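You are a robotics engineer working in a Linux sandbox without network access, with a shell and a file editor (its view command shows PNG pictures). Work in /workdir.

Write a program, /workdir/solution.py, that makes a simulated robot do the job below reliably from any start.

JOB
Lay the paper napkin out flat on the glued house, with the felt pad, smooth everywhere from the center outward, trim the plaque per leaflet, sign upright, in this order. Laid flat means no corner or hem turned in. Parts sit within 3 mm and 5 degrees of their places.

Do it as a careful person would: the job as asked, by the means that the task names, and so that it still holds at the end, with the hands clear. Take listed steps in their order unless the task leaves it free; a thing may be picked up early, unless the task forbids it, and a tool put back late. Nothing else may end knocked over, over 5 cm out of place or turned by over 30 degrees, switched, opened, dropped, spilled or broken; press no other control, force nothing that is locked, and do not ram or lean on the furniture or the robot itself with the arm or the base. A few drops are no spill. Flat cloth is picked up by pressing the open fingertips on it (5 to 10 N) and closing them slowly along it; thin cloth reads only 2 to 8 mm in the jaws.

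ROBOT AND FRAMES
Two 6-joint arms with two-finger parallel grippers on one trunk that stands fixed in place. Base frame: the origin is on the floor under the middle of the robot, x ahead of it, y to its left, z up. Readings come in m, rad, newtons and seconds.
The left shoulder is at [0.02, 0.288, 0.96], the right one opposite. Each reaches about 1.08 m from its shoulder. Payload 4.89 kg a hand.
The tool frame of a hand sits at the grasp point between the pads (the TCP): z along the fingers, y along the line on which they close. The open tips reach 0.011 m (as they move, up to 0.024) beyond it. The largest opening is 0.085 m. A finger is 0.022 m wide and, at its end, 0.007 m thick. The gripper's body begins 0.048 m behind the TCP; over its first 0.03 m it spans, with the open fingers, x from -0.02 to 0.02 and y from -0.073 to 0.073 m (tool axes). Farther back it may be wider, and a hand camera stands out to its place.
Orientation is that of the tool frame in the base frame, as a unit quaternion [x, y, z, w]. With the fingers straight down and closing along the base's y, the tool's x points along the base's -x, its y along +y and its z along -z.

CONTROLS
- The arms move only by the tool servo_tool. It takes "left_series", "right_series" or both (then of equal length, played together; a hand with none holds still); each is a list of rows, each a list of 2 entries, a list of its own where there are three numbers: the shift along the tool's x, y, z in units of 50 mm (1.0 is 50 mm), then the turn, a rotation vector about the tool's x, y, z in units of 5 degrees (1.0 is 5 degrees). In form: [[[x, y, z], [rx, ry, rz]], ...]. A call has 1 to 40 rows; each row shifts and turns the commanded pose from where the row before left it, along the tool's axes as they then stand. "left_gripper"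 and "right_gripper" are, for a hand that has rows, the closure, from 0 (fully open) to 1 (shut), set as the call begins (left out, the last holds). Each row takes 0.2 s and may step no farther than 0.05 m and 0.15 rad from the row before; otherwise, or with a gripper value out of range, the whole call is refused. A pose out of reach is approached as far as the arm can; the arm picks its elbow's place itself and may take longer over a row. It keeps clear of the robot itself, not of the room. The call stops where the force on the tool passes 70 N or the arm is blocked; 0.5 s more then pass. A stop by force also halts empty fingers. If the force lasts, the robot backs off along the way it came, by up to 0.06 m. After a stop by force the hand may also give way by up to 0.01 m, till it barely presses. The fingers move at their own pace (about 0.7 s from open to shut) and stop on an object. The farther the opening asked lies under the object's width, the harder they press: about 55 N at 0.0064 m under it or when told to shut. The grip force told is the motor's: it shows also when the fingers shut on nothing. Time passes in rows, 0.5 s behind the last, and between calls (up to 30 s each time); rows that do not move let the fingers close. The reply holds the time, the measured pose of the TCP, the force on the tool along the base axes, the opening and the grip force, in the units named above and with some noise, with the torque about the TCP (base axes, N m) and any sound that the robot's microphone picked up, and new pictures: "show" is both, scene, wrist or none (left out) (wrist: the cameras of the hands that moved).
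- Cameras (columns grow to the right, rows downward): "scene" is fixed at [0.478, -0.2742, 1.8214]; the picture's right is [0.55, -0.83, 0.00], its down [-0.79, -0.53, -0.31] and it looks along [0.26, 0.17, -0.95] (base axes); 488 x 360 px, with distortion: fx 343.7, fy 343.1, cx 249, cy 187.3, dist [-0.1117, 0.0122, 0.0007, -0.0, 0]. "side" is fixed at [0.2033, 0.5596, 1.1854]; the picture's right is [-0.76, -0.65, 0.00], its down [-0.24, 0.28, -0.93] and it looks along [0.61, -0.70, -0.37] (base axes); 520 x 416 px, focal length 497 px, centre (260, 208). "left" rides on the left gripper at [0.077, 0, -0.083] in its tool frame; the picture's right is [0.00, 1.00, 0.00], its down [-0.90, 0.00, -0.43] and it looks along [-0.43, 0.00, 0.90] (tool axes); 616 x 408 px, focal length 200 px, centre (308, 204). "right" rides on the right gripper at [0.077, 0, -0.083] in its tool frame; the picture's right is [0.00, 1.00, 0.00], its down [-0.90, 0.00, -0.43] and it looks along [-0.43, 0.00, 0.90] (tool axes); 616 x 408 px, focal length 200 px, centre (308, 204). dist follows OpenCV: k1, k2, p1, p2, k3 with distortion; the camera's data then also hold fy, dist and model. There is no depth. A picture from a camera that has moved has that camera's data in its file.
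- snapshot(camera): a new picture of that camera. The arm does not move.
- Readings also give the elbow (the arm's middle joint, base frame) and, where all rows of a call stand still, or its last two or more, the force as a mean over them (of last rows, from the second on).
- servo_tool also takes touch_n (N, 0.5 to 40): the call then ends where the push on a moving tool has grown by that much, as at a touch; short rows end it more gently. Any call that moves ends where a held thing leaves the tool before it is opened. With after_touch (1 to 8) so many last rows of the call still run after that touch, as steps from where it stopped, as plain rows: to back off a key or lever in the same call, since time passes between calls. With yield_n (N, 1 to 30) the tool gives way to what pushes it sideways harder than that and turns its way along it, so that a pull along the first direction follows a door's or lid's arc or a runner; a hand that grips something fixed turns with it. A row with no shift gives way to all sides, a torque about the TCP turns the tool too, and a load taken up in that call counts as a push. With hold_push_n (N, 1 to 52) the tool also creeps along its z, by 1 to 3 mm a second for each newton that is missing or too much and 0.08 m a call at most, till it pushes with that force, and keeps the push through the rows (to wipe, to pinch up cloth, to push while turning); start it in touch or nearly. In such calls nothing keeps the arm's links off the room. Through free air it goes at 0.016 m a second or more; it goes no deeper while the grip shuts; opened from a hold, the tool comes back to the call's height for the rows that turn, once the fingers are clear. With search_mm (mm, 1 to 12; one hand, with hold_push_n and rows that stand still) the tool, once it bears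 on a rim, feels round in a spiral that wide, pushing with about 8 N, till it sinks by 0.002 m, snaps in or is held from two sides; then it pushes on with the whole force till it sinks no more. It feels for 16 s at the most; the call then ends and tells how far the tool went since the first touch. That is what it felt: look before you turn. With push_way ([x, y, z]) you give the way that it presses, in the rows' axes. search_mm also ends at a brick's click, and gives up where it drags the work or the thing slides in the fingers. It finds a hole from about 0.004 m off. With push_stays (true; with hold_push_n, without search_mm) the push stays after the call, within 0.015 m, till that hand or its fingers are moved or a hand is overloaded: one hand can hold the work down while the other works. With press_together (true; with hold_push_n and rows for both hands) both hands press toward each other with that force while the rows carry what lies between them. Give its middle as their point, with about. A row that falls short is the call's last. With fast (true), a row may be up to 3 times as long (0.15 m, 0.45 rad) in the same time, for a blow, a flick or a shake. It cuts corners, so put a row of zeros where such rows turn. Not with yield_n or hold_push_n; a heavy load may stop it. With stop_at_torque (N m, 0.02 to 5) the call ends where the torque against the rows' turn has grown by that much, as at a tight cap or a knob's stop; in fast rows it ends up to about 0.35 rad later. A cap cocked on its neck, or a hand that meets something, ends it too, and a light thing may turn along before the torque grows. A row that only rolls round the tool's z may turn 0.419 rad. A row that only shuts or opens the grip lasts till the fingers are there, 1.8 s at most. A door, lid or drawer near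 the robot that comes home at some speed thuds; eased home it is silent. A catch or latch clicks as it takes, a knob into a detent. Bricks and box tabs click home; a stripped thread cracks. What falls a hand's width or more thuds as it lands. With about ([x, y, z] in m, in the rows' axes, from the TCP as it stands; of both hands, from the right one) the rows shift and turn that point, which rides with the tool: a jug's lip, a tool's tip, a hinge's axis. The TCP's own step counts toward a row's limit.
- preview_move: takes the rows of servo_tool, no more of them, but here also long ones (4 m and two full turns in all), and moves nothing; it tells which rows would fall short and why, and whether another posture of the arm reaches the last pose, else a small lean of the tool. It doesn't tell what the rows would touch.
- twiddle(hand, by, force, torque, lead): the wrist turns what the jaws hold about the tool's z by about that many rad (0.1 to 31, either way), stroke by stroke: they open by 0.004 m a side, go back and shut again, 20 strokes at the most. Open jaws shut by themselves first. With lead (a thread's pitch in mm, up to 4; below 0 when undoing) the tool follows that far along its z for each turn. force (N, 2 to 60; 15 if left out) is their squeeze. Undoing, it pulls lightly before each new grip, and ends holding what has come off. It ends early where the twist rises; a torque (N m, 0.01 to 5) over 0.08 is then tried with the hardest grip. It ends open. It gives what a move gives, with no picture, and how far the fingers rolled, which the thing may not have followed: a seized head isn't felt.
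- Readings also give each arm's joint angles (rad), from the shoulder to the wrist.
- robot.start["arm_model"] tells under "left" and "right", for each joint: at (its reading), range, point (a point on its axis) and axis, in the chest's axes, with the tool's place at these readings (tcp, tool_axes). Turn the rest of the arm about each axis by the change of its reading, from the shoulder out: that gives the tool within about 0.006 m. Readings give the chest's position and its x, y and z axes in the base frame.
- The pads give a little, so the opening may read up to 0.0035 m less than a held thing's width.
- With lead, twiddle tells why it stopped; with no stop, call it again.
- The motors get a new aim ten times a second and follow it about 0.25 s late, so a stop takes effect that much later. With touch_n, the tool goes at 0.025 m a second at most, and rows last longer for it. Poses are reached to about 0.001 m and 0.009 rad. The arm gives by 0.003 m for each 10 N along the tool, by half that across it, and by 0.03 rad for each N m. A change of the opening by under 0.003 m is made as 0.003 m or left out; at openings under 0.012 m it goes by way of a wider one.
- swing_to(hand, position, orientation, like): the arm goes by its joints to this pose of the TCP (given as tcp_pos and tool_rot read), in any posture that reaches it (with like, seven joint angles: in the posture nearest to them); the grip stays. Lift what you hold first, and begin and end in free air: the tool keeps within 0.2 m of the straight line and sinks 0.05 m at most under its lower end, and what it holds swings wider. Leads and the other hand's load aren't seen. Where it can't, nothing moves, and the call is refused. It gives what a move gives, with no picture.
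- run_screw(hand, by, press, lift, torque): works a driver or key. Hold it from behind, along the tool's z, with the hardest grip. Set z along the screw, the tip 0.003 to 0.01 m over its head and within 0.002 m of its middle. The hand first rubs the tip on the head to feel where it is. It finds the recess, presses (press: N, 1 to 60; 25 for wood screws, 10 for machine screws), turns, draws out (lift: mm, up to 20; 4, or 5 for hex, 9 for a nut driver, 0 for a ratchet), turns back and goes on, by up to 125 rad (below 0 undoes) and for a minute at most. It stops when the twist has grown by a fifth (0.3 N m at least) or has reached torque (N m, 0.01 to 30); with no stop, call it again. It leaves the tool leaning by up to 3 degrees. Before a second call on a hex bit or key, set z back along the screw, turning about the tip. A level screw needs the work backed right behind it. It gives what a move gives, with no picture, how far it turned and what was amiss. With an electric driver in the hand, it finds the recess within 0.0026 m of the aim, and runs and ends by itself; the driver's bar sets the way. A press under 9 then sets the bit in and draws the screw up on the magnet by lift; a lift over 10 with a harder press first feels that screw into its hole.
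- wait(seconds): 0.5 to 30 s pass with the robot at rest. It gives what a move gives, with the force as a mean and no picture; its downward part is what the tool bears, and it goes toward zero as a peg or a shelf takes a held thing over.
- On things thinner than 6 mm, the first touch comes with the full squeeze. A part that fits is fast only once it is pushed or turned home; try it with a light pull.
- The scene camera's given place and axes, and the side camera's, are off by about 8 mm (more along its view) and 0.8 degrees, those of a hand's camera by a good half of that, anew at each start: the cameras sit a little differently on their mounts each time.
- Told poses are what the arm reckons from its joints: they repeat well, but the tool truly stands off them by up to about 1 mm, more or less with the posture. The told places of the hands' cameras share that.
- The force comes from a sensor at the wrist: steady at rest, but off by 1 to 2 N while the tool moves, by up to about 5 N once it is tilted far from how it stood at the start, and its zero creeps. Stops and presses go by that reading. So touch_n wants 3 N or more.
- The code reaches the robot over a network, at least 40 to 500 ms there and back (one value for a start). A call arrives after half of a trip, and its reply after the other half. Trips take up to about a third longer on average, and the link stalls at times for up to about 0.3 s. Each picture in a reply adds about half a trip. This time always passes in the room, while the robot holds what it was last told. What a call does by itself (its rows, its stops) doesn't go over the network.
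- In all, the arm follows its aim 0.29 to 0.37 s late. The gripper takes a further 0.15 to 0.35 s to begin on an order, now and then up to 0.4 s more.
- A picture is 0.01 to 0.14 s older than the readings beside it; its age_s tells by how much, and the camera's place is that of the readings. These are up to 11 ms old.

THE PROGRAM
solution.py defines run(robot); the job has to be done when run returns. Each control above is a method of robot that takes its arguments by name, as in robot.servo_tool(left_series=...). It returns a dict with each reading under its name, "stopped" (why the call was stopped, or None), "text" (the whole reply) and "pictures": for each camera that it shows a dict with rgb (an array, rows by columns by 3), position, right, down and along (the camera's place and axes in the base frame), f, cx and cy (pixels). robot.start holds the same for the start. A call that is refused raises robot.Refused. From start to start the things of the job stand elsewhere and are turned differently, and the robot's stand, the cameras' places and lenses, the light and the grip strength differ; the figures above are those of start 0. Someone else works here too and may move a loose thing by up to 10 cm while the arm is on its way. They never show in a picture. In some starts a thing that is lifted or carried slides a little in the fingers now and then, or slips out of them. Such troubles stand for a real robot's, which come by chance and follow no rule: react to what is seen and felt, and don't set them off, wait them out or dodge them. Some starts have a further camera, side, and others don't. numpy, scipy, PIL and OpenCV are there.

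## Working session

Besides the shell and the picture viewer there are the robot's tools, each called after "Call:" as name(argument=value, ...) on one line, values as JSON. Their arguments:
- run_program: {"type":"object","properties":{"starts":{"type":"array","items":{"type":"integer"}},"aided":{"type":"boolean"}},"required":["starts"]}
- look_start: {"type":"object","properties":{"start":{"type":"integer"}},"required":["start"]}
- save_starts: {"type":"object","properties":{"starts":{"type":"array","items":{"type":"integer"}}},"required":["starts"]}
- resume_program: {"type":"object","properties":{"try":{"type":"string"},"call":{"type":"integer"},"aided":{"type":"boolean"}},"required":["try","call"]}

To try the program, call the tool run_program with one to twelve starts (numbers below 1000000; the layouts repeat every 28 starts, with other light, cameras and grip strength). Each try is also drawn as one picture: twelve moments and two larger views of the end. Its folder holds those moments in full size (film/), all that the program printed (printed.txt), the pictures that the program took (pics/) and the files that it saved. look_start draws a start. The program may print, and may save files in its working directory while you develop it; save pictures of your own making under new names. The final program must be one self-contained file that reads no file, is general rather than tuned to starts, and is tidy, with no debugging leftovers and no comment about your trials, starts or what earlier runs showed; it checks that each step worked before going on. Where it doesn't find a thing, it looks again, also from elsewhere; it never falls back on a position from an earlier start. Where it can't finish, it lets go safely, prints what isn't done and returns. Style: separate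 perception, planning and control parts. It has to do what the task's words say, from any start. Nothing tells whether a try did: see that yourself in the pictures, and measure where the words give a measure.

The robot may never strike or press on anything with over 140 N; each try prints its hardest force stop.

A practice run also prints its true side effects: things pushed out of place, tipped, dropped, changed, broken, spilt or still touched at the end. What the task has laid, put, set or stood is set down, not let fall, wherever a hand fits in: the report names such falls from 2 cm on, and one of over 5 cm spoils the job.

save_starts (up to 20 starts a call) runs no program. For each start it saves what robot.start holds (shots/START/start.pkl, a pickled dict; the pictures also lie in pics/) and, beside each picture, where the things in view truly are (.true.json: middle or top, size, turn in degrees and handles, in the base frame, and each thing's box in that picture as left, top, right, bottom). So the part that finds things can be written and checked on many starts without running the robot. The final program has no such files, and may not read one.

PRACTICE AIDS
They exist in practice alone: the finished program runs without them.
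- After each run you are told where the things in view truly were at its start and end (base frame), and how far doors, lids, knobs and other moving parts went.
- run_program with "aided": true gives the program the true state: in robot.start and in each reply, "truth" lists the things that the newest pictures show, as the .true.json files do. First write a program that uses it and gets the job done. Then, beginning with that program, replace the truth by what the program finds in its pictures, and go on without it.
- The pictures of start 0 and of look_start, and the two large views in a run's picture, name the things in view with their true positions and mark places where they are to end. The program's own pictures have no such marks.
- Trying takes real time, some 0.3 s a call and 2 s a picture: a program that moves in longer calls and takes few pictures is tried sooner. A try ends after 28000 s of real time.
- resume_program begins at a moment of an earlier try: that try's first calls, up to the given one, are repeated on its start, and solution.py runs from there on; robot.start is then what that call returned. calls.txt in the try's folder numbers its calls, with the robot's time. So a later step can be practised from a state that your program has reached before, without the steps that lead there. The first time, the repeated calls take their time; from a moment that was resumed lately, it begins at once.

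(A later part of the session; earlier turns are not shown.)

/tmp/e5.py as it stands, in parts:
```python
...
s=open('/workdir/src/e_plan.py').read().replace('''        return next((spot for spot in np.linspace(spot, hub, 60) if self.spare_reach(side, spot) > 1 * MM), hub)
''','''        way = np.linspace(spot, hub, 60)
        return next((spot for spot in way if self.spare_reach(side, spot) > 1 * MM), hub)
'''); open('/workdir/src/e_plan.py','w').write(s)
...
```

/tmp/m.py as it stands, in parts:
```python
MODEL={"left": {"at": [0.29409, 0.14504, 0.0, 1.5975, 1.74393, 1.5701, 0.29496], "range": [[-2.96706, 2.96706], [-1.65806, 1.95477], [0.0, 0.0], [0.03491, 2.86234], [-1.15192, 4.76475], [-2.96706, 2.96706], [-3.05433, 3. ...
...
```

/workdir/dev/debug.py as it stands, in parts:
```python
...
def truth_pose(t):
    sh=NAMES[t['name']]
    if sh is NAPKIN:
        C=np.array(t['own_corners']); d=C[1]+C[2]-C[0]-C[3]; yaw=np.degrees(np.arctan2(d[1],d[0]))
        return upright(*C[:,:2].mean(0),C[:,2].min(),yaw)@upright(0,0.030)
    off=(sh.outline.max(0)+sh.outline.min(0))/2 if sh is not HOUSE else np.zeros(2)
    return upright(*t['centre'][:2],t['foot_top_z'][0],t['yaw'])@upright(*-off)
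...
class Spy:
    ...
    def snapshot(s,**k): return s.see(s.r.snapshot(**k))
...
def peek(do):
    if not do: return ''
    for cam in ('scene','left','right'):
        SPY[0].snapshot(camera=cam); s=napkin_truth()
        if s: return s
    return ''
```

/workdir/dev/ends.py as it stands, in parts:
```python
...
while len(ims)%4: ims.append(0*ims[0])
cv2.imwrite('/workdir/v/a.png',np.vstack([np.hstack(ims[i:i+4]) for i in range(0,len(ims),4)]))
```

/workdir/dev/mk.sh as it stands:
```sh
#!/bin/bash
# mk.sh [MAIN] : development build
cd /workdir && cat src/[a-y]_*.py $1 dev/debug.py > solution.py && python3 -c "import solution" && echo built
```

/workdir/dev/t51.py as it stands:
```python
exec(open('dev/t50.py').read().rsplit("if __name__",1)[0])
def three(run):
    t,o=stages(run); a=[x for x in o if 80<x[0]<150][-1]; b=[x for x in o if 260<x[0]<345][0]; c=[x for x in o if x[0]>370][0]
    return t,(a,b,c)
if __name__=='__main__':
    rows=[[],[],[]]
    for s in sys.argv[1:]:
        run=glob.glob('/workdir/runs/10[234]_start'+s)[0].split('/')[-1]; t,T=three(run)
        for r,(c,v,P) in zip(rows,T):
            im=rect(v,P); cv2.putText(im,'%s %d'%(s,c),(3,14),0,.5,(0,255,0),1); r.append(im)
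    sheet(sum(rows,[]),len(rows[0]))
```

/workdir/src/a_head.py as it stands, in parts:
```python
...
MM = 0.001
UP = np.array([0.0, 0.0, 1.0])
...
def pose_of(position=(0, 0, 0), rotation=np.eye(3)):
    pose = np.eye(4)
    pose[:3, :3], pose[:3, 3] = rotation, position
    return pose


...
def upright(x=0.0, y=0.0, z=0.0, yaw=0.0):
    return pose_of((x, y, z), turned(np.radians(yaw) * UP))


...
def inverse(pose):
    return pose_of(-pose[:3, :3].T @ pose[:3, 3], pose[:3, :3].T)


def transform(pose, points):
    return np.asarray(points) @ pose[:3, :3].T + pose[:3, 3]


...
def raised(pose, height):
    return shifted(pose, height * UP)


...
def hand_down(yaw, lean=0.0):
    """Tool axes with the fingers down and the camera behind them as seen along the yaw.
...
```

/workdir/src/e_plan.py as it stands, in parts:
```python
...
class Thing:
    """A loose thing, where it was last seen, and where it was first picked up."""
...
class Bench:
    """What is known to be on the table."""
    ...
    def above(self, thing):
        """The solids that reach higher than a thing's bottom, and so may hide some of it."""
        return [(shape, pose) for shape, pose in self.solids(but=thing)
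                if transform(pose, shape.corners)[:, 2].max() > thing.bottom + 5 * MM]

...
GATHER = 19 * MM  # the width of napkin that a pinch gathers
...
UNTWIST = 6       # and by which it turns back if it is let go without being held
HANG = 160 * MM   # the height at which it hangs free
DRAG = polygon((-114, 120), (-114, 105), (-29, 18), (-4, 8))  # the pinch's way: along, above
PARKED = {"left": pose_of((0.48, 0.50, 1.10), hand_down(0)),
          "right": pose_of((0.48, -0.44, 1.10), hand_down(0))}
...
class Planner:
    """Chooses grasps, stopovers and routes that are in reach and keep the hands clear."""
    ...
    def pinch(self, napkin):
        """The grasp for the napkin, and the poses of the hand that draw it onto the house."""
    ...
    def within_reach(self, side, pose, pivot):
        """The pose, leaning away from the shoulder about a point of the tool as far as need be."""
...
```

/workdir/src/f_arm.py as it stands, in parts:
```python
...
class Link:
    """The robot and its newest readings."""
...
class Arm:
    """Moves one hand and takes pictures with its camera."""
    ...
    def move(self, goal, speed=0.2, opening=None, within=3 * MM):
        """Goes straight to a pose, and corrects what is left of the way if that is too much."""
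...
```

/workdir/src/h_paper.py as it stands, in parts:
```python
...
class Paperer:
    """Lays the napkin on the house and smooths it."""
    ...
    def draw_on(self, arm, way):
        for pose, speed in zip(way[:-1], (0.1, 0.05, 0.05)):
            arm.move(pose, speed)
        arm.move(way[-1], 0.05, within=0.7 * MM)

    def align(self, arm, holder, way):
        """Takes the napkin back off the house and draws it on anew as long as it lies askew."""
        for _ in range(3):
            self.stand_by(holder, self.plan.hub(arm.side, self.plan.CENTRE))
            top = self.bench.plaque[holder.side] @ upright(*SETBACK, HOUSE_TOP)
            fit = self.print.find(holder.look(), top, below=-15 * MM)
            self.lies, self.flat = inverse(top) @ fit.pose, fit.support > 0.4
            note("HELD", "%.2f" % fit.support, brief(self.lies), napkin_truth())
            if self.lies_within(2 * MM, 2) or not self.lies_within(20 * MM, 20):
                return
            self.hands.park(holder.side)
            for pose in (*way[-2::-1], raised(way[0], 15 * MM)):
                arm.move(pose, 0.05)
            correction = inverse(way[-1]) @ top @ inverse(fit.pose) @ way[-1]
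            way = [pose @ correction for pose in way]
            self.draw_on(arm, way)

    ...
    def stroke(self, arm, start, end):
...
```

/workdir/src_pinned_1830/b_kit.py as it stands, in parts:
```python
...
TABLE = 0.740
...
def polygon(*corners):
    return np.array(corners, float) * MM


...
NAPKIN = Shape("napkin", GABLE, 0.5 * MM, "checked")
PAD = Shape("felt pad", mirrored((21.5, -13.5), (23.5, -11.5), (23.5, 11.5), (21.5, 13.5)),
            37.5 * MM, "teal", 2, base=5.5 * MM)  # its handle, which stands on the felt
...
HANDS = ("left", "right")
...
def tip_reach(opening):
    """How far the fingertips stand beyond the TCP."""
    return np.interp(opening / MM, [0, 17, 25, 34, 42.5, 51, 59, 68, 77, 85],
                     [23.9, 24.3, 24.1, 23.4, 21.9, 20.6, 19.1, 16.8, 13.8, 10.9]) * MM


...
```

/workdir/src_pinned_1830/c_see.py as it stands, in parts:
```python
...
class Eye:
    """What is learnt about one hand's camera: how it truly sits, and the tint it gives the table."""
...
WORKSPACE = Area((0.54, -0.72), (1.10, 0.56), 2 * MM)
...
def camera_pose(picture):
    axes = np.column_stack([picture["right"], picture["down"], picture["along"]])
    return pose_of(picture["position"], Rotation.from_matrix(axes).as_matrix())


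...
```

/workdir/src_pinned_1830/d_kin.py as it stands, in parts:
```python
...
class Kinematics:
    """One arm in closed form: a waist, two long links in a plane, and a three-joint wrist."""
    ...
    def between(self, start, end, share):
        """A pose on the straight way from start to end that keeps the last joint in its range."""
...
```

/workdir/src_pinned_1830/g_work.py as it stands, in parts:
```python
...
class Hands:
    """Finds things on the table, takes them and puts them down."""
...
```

```bash
cd /workdir; cat > dev/x_set.py <<'P'
def setup(robot):
    link=Link(robot); H=Hands.__new__(Hands); H.arms={}
    for side in HANDS:
        a=Arm.__new__(Arm); a.link,a.side,a.grasp=link,side,None
        a.kinematics=Kinematics(MODEL[side],np.array([0,0,.9601])); H.arms[side]=a
        a.eye=Eye(inverse(a.pose)@camera_pose(robot.snapshot(camera=side)['pictures'][side]))
    print(peek(1)); P=truth_pose(TRUTH['plaque'])
    H.bench=Bench({h:P for h in HANDS},[Thing(NAPKIN,P),Thing(PAD,upright(.7,.5,TABLE))],WORKSPACE,np.array([[2.,2,.8]]),np.array([[.7,0]]))
    H.planner=Planner(H.bench,{s:a.kinematics for s,a in H.arms.items()})
    return H,Paperer(H)
def corners(P):
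    T=[t for t in TRUTH.get('now',[]) if t['name']=='paper napkin']
    return T and (np.round(transform(inverse(P),T[0]['own_corners'])*1e3-[0,0,38]).astype(int).tolist(),T[0]['lies_open'])
P
cat > dev/x_11.py <<'P'
def run(robot):
    H,pp=setup(robot); P=H.bench.plaque['left']; arm,cam=H.arms['left'],H.arms['right']
    pp.napkin.pose=upright(.748,.222,TABLE,-90); grasp,(lifted,*way)=H.planner.pinch(pp.napkin)
    cam.move(pose_of((.62,-.12,.93),hand_down(-130,-70)))
    def look(tag):
        cv2.imwrite('%s.png'%tag,robot.snapshot(camera='right')['pictures']['right']['rgb'][...,::-1]); print(tag,corners(P),flush=True)
    look('a_pinched'); arm.move(lifted,.1); look('b_lifted')
    arm.move(arm.kinematics.between(lifted,way[0],.4),.1); look('c_on_way')
    arm.move(way[0],.1); look('d_over'); pp.draw_on(arm,way); look('e_drawn')
    for pose in way[-2::-1]: arm.move(pose,.05)
    arm.move(raised(way[0],.015),.05); look('f_135')
    arm.move(H.planner.within_reach('left',raised(way[0],.06),tip_reach(GATHER)*UP),.05); look('g_180')
    arm.move(raised(way[0],.03),.05); look('h_150')
    pp.draw_on(arm,way); look('i_drawn')
P
cat dev/model.py dev/x_set.py dev/x_11.py > /tmp/m.py; dev/mk.sh /tmp/m.py
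```

```text
built
```

Call:
resume_program(try="104_start272", call=50, aided=true)

```text
start 272: the program ran to its end; ended at 135 s after 33 calls; force stops 0; side effects: ply is still touched; picture: runs/105_start272/film.png
truly, at the start (base frame, m): paper napkin middle [0.732, 0.222, 0.741], its own corners [[0.664, 0.276, 0.74], [0.664, 0.168, 0.74], [0.772, 0.168, 0.74], [0.772, 0.276, 0.741]], 100% lying open; glued house top [0.805, 0.015, 0.778], turned -90.0 degrees; felt pad middle [0.9, 0.327, 0.759], turned 151.0 degrees; plaque middle [0.817, 0.015, 0.759], turned -90.0 degrees; roof slat middle [0.653, -0.228, 0.756], turned -97.0 degrees; roof slat middle [0.796, -0.469, 0.756], turned 31.0 degrees; chimney middle [0.78, -0.216, 0.755], turned 123.0 degrees; flat tree middle [0.874, -0.223, 0.753], turned 30.0 degrees; flat tree middle [0.855, -0.356, 0.753], turned -121.0 degrees; star middle [0.732, -0.364, 0.75], turned -21.0 degrees; snowflake disc middle [0.683, 0.348, 0.75], turned -62.0 degrees; noel sign middle [0.704, -0.24, 0.75], turned -80.0 degrees; gold tree middle [0.677, 0.407, 0.772], turned -180.0 degrees; tiny house middle [0.677, 0.475, 0.773], turned -84.0 degrees
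truly, at the end (base frame, m): paper napkin middle [0.81, 0.011, 0.784], its own corners [[0.732, 0.051, 0.781], [0.813, 0.012, 0.779], [0.852, -0.035, 0.778], [0.84, 0.058, 0.781]], 81% lying open; glued house top [0.805, 0.015, 0.778], turned -90.0 degrees; felt pad middle [0.9, 0.327, 0.759], turned 151.0 degrees; plaque middle [0.817, 0.015, 0.759], turned -90.0 degrees; roof slat middle [0.653, -0.228, 0.756], turned -97.0 degrees; roof slat middle [0.796, -0.469, 0.756], turned 31.0 degrees; chimney middle [0.78, -0.216, 0.755], turned 123.0 degrees; flat tree middle [0.874, -0.223, 0.753], turned 30.0 degrees; flat tree middle [0.855, -0.356, 0.753], turned -121.0 degrees; star middle [0.732, -0.364, 0.75], turned -21.0 degrees; snowflake disc middle [0.683, 0.348, 0.75], turned -62.0 degrees; noel sign middle [0.704, -0.24, 0.75], turned -80.0 degrees; leaflet middle [1.127, -0.031, 0.873], turned -99.0 degrees; gold tree middle [0.677, 0.407, 0.772], turned -180.0 degrees
nap d[-200.6  -58.1] rot9 L[  0   1 -13   0] z[-38 -38 -36 -36] top-23 open1.0
a_pinched ([[-241, -150, -38], [-134, -133, -38], [-156, -26, -36], [-251, -42, -35]], 1.0)
b_lifted ([[-242, -104, 31], [-160, -40, 3], [-174, -3, 84], [-242, -49, 107]], 0.44)
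c_on_way ([[-142, -126, 23], [-83, -42, -9], [-122, -11, 76], [-154, -68, 106]], 0.39)
d_over ([[-28, -150, 19], [-11, -48, 0], [2, -35, 78], [-33, -93, 104]], 0.29)
e_drawn ([[-39, -84, 2], [1, -4, 1], [50, 34, 0], [-43, 24, 3]], 0.82)
f_135 ([[-48, -153, 59], [4, -70, 64], [36, -61, 102], [-41, -89, 126]], 0.5)
g_180 ([[-48, -153, 103], [5, -69, 108], [37, -61, 146], [-40, -88, 170]], 0.5)
h_150 ([[-48, -152, 74], [5, -69, 79], [37, -61, 117], [-41, -88, 141]], 0.5)
i_drawn ([[-36, -85, 3], [3, -4, 1], [50, 35, 0], [-43, 23, 3]], 0.81)
```

```bash
cd /workdir; cat > dev/sf.py <<'P'
import sys,glob,cv2,numpy as np
# sf.py run cols -> sheet of the pictures that a try saved
F=sorted(f for f in glob.glob('/workdir/runs/%s/*.png'%sys.argv[1]) if not f.endswith('film.png')); cols=int(sys.argv[2]); ims=[]
for f in F:
    im=cv2.imread(f)[30:370,100:520].copy(); cv2.putText(im,f.split('/')[-1][:-4],(4,18),0,.6,(0,255,0),2); ims.append(im)
ims+=[ims[0]*0]*(-len(ims)%cols)
cv2.imwrite('/workdir/v/a.png',np.vstack([np.hstack(ims[i:i+cols]) for i in range(0,len(ims),cols)]))
P
python3 dev/sf.py 105_start272 3
```

```text
(no output)
```

View /workdir/v/a.png

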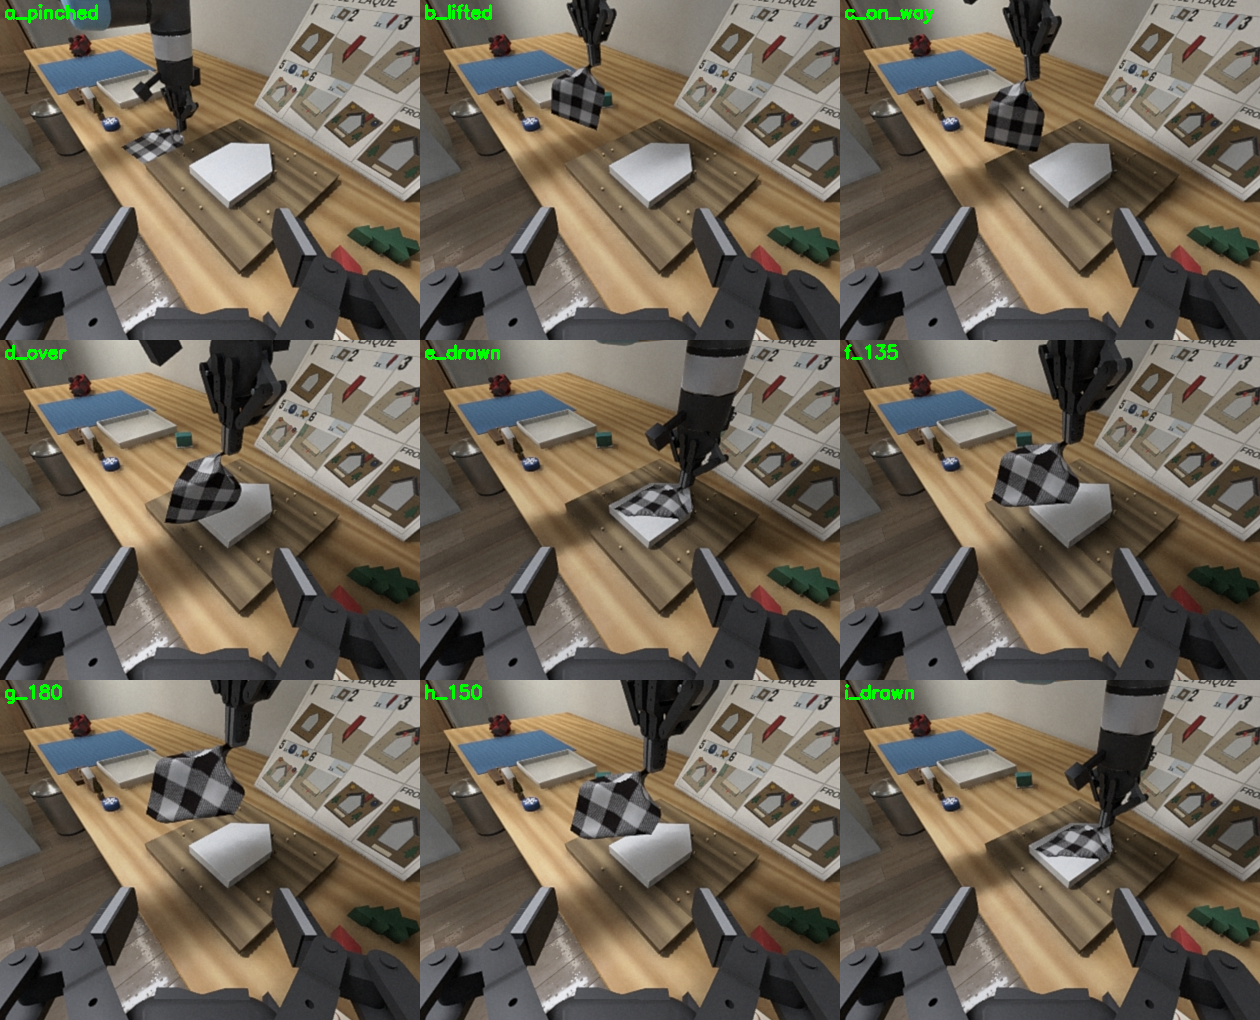

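```bash
cd /workdir; python3 dev/t51.py 240 242 244 246 247 248 250 251
```

```text
(no output)
```

View /workdir/v/a.png

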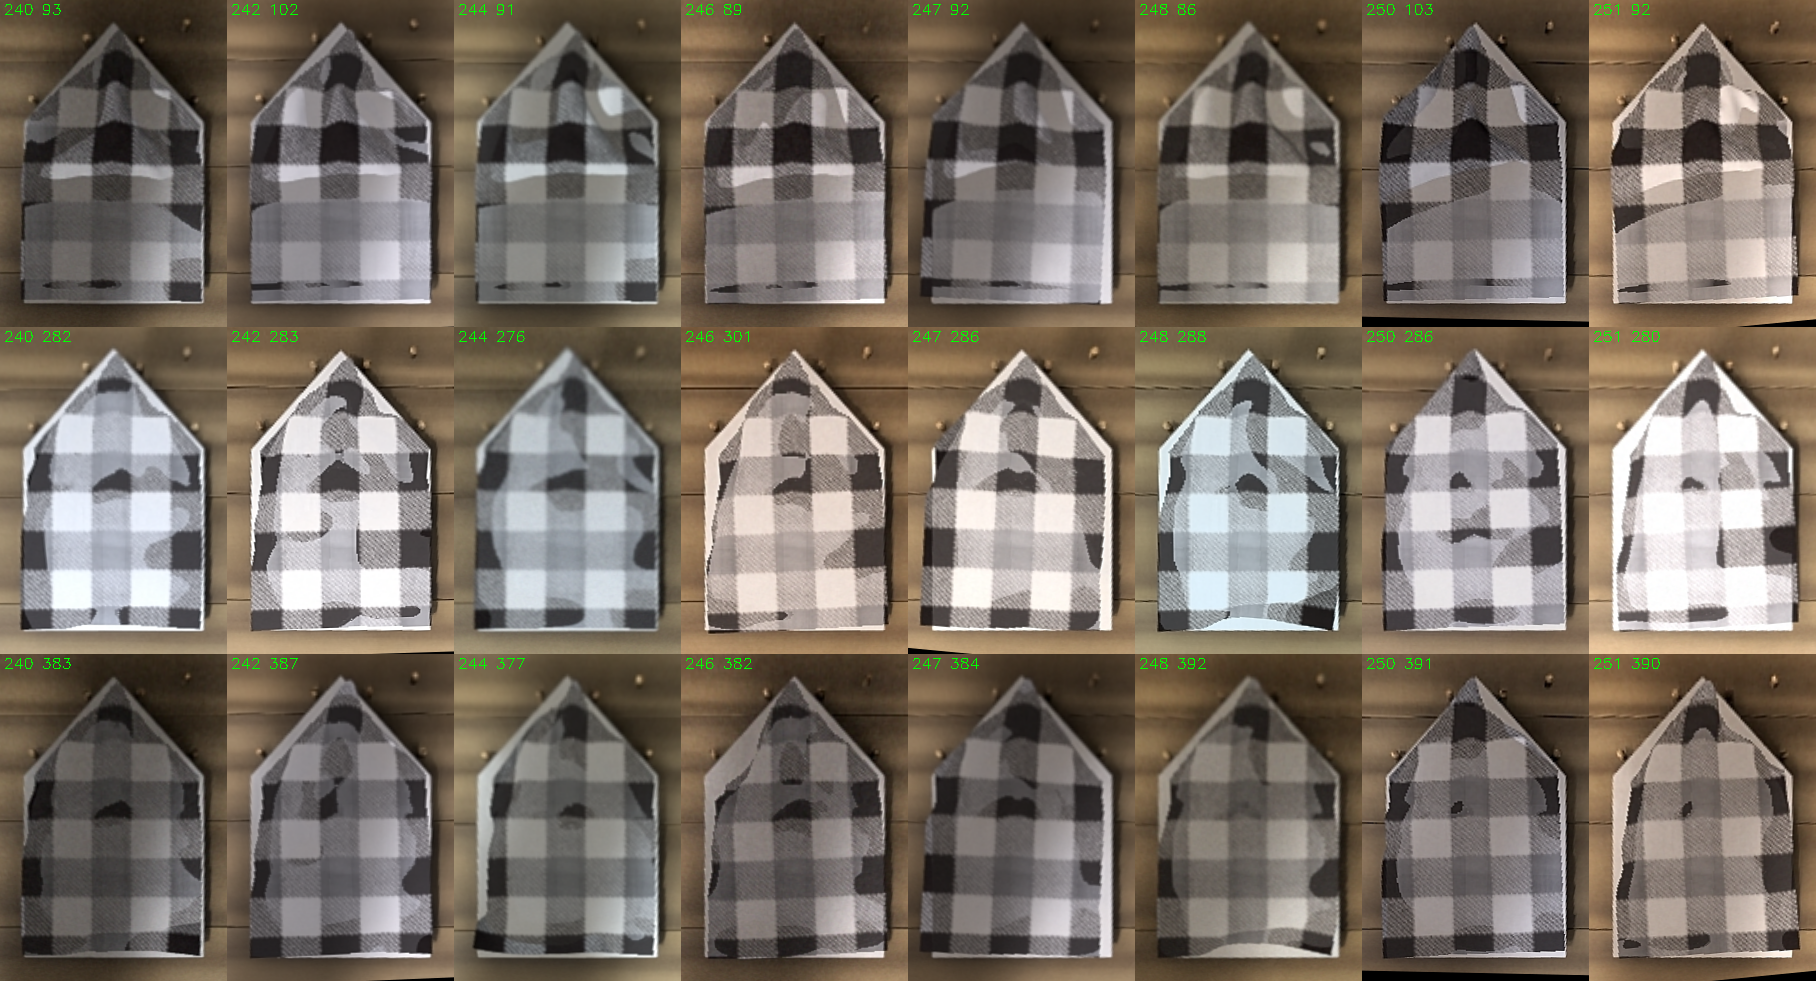

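```bash
cd /workdir; for f in $(ls -d runs/08[5-9]_* runs/09[1-6]_*); do n=$(grep -c "stroke.*nap" $f/notes.txt 2>/dev/null); [ "$n" -gt 0 ] 2>/dev/null && echo -n "$f:$n "; done; echo; f=$(grep -l "stroke.*nap" runs/08[6-9]_*/notes.txt | head -3); for g in $f; do echo $g; grep -E "(dab|stroke|half|PRINT).*nap d" $g | sed -E 's/\] .* nap/] nap/' | cut -c1-130; done
```

```text
runs/088_start119:8 runs/088_start121:8 runs/088_start122:8 runs/088_start124:8 runs/088_start125:8 runs/088_start128:8 runs/088_start129:8 runs/088_start130:8 runs/088_start131:8 runs/088_start132:8 runs/088_start133:8 runs/088_start134:8 
runs/088_start119/notes.txt
 335 p31 dab [  0. -12.] nap d[ 1.8 -0.8] rot1 L[  0   1 -10   1] z[ 1  0  4 12] top12 open1.0
 384 p31 dab [-10.8  15. ] nap d[ 1.3 -0.8] rot1 L[ 0  0 -9  1] z[0 0 1 2] top9 open1.0
 435 p31 dab [39.6 15.6] nap d[ 1.2 -1. ] rot1 L[ 0  0 -9  0] z[0 0 0 5] top6 open1.0
 486 p31 dab [ 0.  59.8] nap d[ 1.3 -0.8] rot1 L[ 0  0 -9  1] z[0 0 0 2] top3 open1.0
 520 p31 stroke [ 0. 66.] nap d[ 2.3 -1.3] rot1 L[  0   0 -14   0] z[0 3 3 9] top9 open1.0
 548 p31 stroke [-14.3  50. ] nap d[ 0.6 -0.5] rot2 L[ -2  -2 -12  -1] z[ 1 13  3  5] top15 open0.99
 574 p31 stroke [-28.7  34. ] nap d[ 0.5 -0.8] rot2 L[ -2  -4 -13  -1] z[ 2 13  5  4] top15 open0.98
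 600 p31 stroke [-43.  18.] nap d[ 0.5 -0.8] rot2 L[ -2  -4 -13  -1] z[ 1 13  5  5] top15 open0.98
 623 p31 half nap d[ 0.5 -0.8] rot2 L[ -2  -4 -13  -1] z[ 0 12  5  5] top14 open0.99
 691 p39 dab [ 21.5 -19.3] nap d[ 0.7 -0.8] rot2 L[ -1  -4 -13  -1] z[ 0 10  5  5] top12 open0.99
 734 p39 dab [ 39.6 -66.3] nap d[ 1.1 -0.5] rot2 L[  0  -5 -13  -1] z[1 0 5 5] top5 open0.99
 785 p39 stroke [ 14.3 -71. ] nap d[ 1.4 -0.5] rot2 L[ -2  -4 -13  -2] z[5 5 5 5] top5 open0.98
 813 p39 stroke [-43. -71.] nap d[ 1.3 -1. ] rot2 L[ -1  -4 -17  -4] z[4 6 5 8] top8 open0.96
 838 p39 stroke [-43.  -41.3] nap d[ 1. -1.] rot3 L[ -1  -5 -17  -5] z[4 5 5 8] top8 open0.95
 862 p39 stroke [-43. -18.] nap d[ 1.2 -1. ] rot3 L[ -2  -5 -17  -5] z[4 5 6 8] top8 open0.95
 883 p39 half nap d[ 1.5 -1. ] rot3 L[ -2  -5 -16  -5] z[4 5 5 8] top8 open0.95
runs/088_start121/notes.txt
 259 p28 dab [-21.5   3. ] nap d[-3.1  0.8] rot-1 L[-3 -7 -2  0] z[0 0 7 3] top26 open1.0
 298 p28 dab [-21.5 -41.5] nap d[-3.1  0.8] rot-1 L[-3 -5 -2  0] z[0 0 2 4] top22 open1.0
 336 p28 dab [19.8 37.7] nap d[-2.8  0.9] rot-1 L[-3 -5 -3  0] z[0 0 0 6] top8 open1.0
 377 p28 dab [ 0.  59.8] nap d[-1.7 -0.1] rot-1 L[-1 -2 -5  0] z[0 0 0 2] top2 open1.0
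 416 p28 stroke [ 14.3 -71. ] nap d[-2.4 -0.1] rot-1 L[-1 -2 -6 -1] z[0 0 8 4] top8 open1.0
 437 p28 stroke [-43. -71.] nap d[-2.2 -0.9] rot-1 L[ 0 -3 -8 -2] z[0 0 7 7] top7 open1.0
 458 p28 stroke [-43.  -41.3] nap d[-1.8 -1.1] rot-1 L[  0  -3 -10  -2] z[0 0 7 8] top8 open1.0
 477 p28 stroke [ 43. -18.] nap d[-1.8 -1.1] rot-1 L[  0  -3 -10  -2] z[0 0 6 8] top8 open1.0
 495 p28 half nap d[-1.6 -1.1] rot-1 L[ 0 -3 -9 -2] z[0 0 5 8] top8 open1.0
 546 p35 dab [-39.6  15.6] nap d[-1.7 -0.8] rot-1 L[ 0 -3 -8 -2] z[0 0 6 0] top6 open1.0
 575 p35 stroke [ 0. 66.] nap d[-2.  -0.8] rot-1 L[  0  -5 -11  -2] z[ 0  3 10  2] top10 open1.0
 596 p35 stroke [-14.3  50. ] nap d[-2.  -0.1] rot-0 L[ -2  -4 -10  -2] z[0 5 7 2] top7 open1.0
 617 p35 stroke [28.7 34. ] nap d[-2.  -0.1] rot-0 L[ -1  -6 -10  -2] z[0 7 7 1] top9 open1.0
 638 p35 stroke [43. 18.] nap d[-2.  -0.1] rot-0 L[ -2  -6 -10  -2] z[0 6 7 1] top8 open1.0
 658 p35 half nap d[-2.2 -0.1] rot-0 L[ -3  -6 -10  -2] z[0 6 7 1] top9 open1.0
runs/088_start122/notes.txt
 270 p29 dab [-21.5   3. ] nap d[-0.9 -0.2] rot-1 L[ 0  0 -4  1] z[0 0 4 6] top12 open1.0
 306 p29 dab [-21.5 -41.5] nap d[-0.7 -0.4] rot-1 L[-1  0 -6  1] z[ 1  0  4 12] top12 open1.0
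 343 p29 dab [-39.6  15.6] nap d[-1.  0.] rot-2 L[-1  0 -4  2] z[0 0 3 0] top4 open1.0
 380 p29 dab [ 0.  59.8] nap d[-0.6 -0.2] rot-1 L[ 0  0 -6  1] z[5 0 3 5] top6 open1.0
 417 p29 stroke [ 43.  -41.3] nap d[-0.5 -0.4] rot-1 L[ 0  0 -7  0] z[0 0 4 4] top6 open1.0
 438 p29 stroke [ 43. -71.] nap d[-0.3 -0.7] rot-1 L[ 0 -1 -7  0] z[0 0 4 4] top6 open1.0
 458 p29 stroke [ 14.3 -71. ] nap d[-0.6 -0.7] rot-1 L[ 0 -1 -8  0] z[0 0 4 4] top8 open1.0
 479 p29 stroke [ 6. 66.] nap d[ 0.2 -0.6] rot-1 L[  0   0 -15  -2] z[0 0 4 1] top6 open1.0
 498 p29 half nap d[ 0.9 -0.8] rot-1 L[ -1   0 -17  -3] z[7 0 4 6] top9 open1.0
 556 p36 dab [-39.6 -66.3] nap d[ 0.5 -1.1] rot-1 L[  0   0 -16  -2] z[0 0 4 5] top6 open1.0
 582 p36 stroke [-43.  -11.7] nap d[ 0.5 -1.1] rot-1 L[  0  -1 -16  -3] z[4 3 5 6] top6 open1.0
 602 p36 stroke [-43.  18.] nap d[ 0.3 -1.1] rot-1 L[  0  -1 -17  -3] z[3 4 5 5] top6 open1.0
 623 p36 stroke [-28.7  34. ] nap d[ 0.6 -1.6] rot-1 L[  0  -2 -18  -3] z[0 5 4 3] top6 open1.0
 644 p36 stroke [-14.3  50. ] nap d[ 0.6 -1.6] rot-1 L[  0  -2 -18  -3] z[0 5 3 3] top5 open1.0
 662 p36 half nap d[ 0.4 -1.3] rot-1 L[  0  -1 -18  -3] z[0 0 5 3] top6 open1.0
```

```bash
cd /workdir; cp -r src src_old_2300; cat dev/ed.py; python3 - <<'P'
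def sub(f,a,b):
    s=open(f).read(); assert s.count(a)==1,(f,a,s.count(a)); open(f,'w').write(s.replace(a,b))
sub('src/e_plan.py','''HANG = 160 * MM   # the height at which it hangs free
DRAG = polygon((-114, 120), (-114, 105), (-29, 18), (-4, 8))  # the pinch's way: along, above
''','''HANG = 190 * MM   # the height at which it hangs clear of the house
# The pinch's way: along, above. It comes down behind the house, whose edge sweeps a drooping corner back.
DRAG = polygon((-145, 152), (-138, 118), (-114, 108), (-29, 18), (-4, 8))
''')
sub('src/h_paper.py','''        for pose, speed in zip(way[:-1], (0.1, 0.05, 0.05)):
            arm.move(pose, speed)
''','''        for pose in way[:-1]:
            arm.move(pose, 0.1 if pose is way[0] else 0.05)
''')
sub('src/h_paper.py','''            for pose in (*way[-2::-1], raised(way[0], 15 * MM)):
''','''            for pose in way[-2::-1]:
''')
P
cat > dev/x_11.py <<'P'
def run(robot):
    H,pp=setup(robot); P=H.bench.plaque['left']; arm,cam=H.arms['left'],H.arms['right']
    pp.napkin.pose=upright(.748,.222,TABLE,-90); grasp,(lifted,*way)=H.planner.pinch(pp.napkin)
    cam.move(pose_of((.62,-.12,.93),hand_down(-130,-70)))
    def look(tag):
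        cv2.imwrite('%s.png'%tag,robot.snapshot(camera='right')['pictures']['right']['rgb'][...,::-1]); print(tag,corners(P),flush=True)
    arm.move(lifted,.1); look('a_lifted')
    for k,w in enumerate((way[0],way[1],way[2],*(arm.kinematics.between(way[2],way[3],s) for s in (.25,.5,.75)),way[3],way[4])):
        arm.move(w,.05 if k else .1); look('b%d'%k)
P
cat dev/model.py dev/x_set.py dev/x_11.py > /tmp/m.py; dev/mk.sh /tmp/m.py
```

```text
def sub(f,a,b,n=1):
    f='/workdir/src/'+f; s=open(f).read(); assert s.count(a)>=1,(f,a); open(f,'w').write(s.replace(a,b) if n==0 else s.replace(a,b,n))
def cut(f,a,b,new=''):
    f='/workdir/src/'+f; s=open(f).read(); i=s.index(a); j=s.index(b,i+1) if b else len(s); open(f,'w').write(s[:i]+new+s[j:])
built
```

Call:
resume_program(try="104_start272", call=50, aided=true)

```text
start 272: the program ran to its end; ended at 117 s after 22 calls; force stops 0; side effects: ply is still touched; picture: runs/106_start272/film.png
truly, at the start (base frame, m): paper napkin middle [0.732, 0.222, 0.741], its own corners [[0.664, 0.276, 0.74], [0.664, 0.168, 0.74], [0.772, 0.168, 0.74], [0.772, 0.276, 0.741]], 100% lying open; glued house top [0.805, 0.015, 0.778], turned -90.0 degrees; felt pad middle [0.9, 0.327, 0.759], turned 151.0 degrees; plaque middle [0.817, 0.015, 0.759], turned -90.0 degrees; roof slat middle [0.653, -0.228, 0.756], turned -97.0 degrees; roof slat middle [0.796, -0.469, 0.756], turned 31.0 degrees; chimney middle [0.78, -0.216, 0.755], turned 123.0 degrees; flat tree middle [0.874, -0.223, 0.753], turned 30.0 degrees; flat tree middle [0.855, -0.356, 0.753], turned -121.0 degrees; star middle [0.732, -0.364, 0.75], turned -21.0 degrees; snowflake disc middle [0.683, 0.348, 0.75], turned -62.0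 degrees; noel sign middle [0.704, -0.24, 0.75], turned -80.0 degrees; gold tree middle [0.677, 0.407, 0.772], turned -180.0 degrees; tiny house middle [0.677, 0.475, 0.773], turned -84.0 degrees
truly, at the end (base frame, m): paper napkin middle [0.806, 0.007, 0.781], its own corners [[0.733, 0.052, 0.778], [0.748, -0.055, 0.781], [0.854, -0.036, 0.778], [0.841, 0.058, 0.779]], 98% lying open; glued house top [0.805, 0.015, 0.778], turned -90.0 degrees; felt pad middle [0.9, 0.327, 0.759], turned 151.0 degrees; plaque middle [0.817, 0.015, 0.759], turned -90.0 degrees; roof slat middle [0.653, -0.228, 0.756], turned -97.0 degrees; roof slat middle [0.796, -0.469, 0.756], turned 31.0 degrees; chimney middle [0.78, -0.216, 0.755], turned 123.0 degrees; flat tree middle [0.874, -0.223, 0.753], turned 30.0 degrees; flat tree middle [0.855, -0.356, 0.753], turned -121.0 degrees; star middle [0.732, -0.364, 0.75], turned -21.0 degrees; snowflake disc middle [0.683, 0.348, 0.75], turned -62.0 degrees; noel sign middle [0.704, -0.24, 0.75], turned -80.0 degrees; leaflet middle [1.127, -0.031, 0.873], turned -99.0 degrees; gold tree middle [0.677, 0.407, 0.772], turned -180.0 degrees
nap d[-200.6  -58.1] rot9 L[  0   1 -13   0] z[-38 -38 -36 -36] top-23 open1.0
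a_lifted ([[-245, -106, 64], [-163, -42, 33], [-177, -6, 110], [-243, -48, 140]], 0.43)
b0 ([[-43, -174, 57], [44, -115, 31], [28, -81, 111], [-38, -119, 138]], 0.39)
b1 ([[-35, -170, 20], [44, -101, -7], [15, -67, 75], [-36, -114, 102]], 0.39)
b2 ([[-29, -161, 18], [44, -97, -19], [3, -45, 60], [-36, -90, 91]], 0.5)
b3 ([[-11, -135, -12], [79, -79, -20], [14, -25, 39], [-34, -67, 63]], 0.63)
b4 ([[-10, -130, -20], [88, -85, -20], [22, -12, 17], [-34, -43, 35]], 0.75)
b5 ([[-8, -124, -20], [90, -86, -20], [33, 1, 0], [-32, -24, 13]], 0.85)
b6 ([[-16, -111, -11], [86, -83, -10], [49, 18, 0], [-35, -6, 1]], 0.95)
b7 ([[-37, -84, 0], [70, -69, 3], [51, 37, 0], [-43, 24, 1]], 0.98)
```

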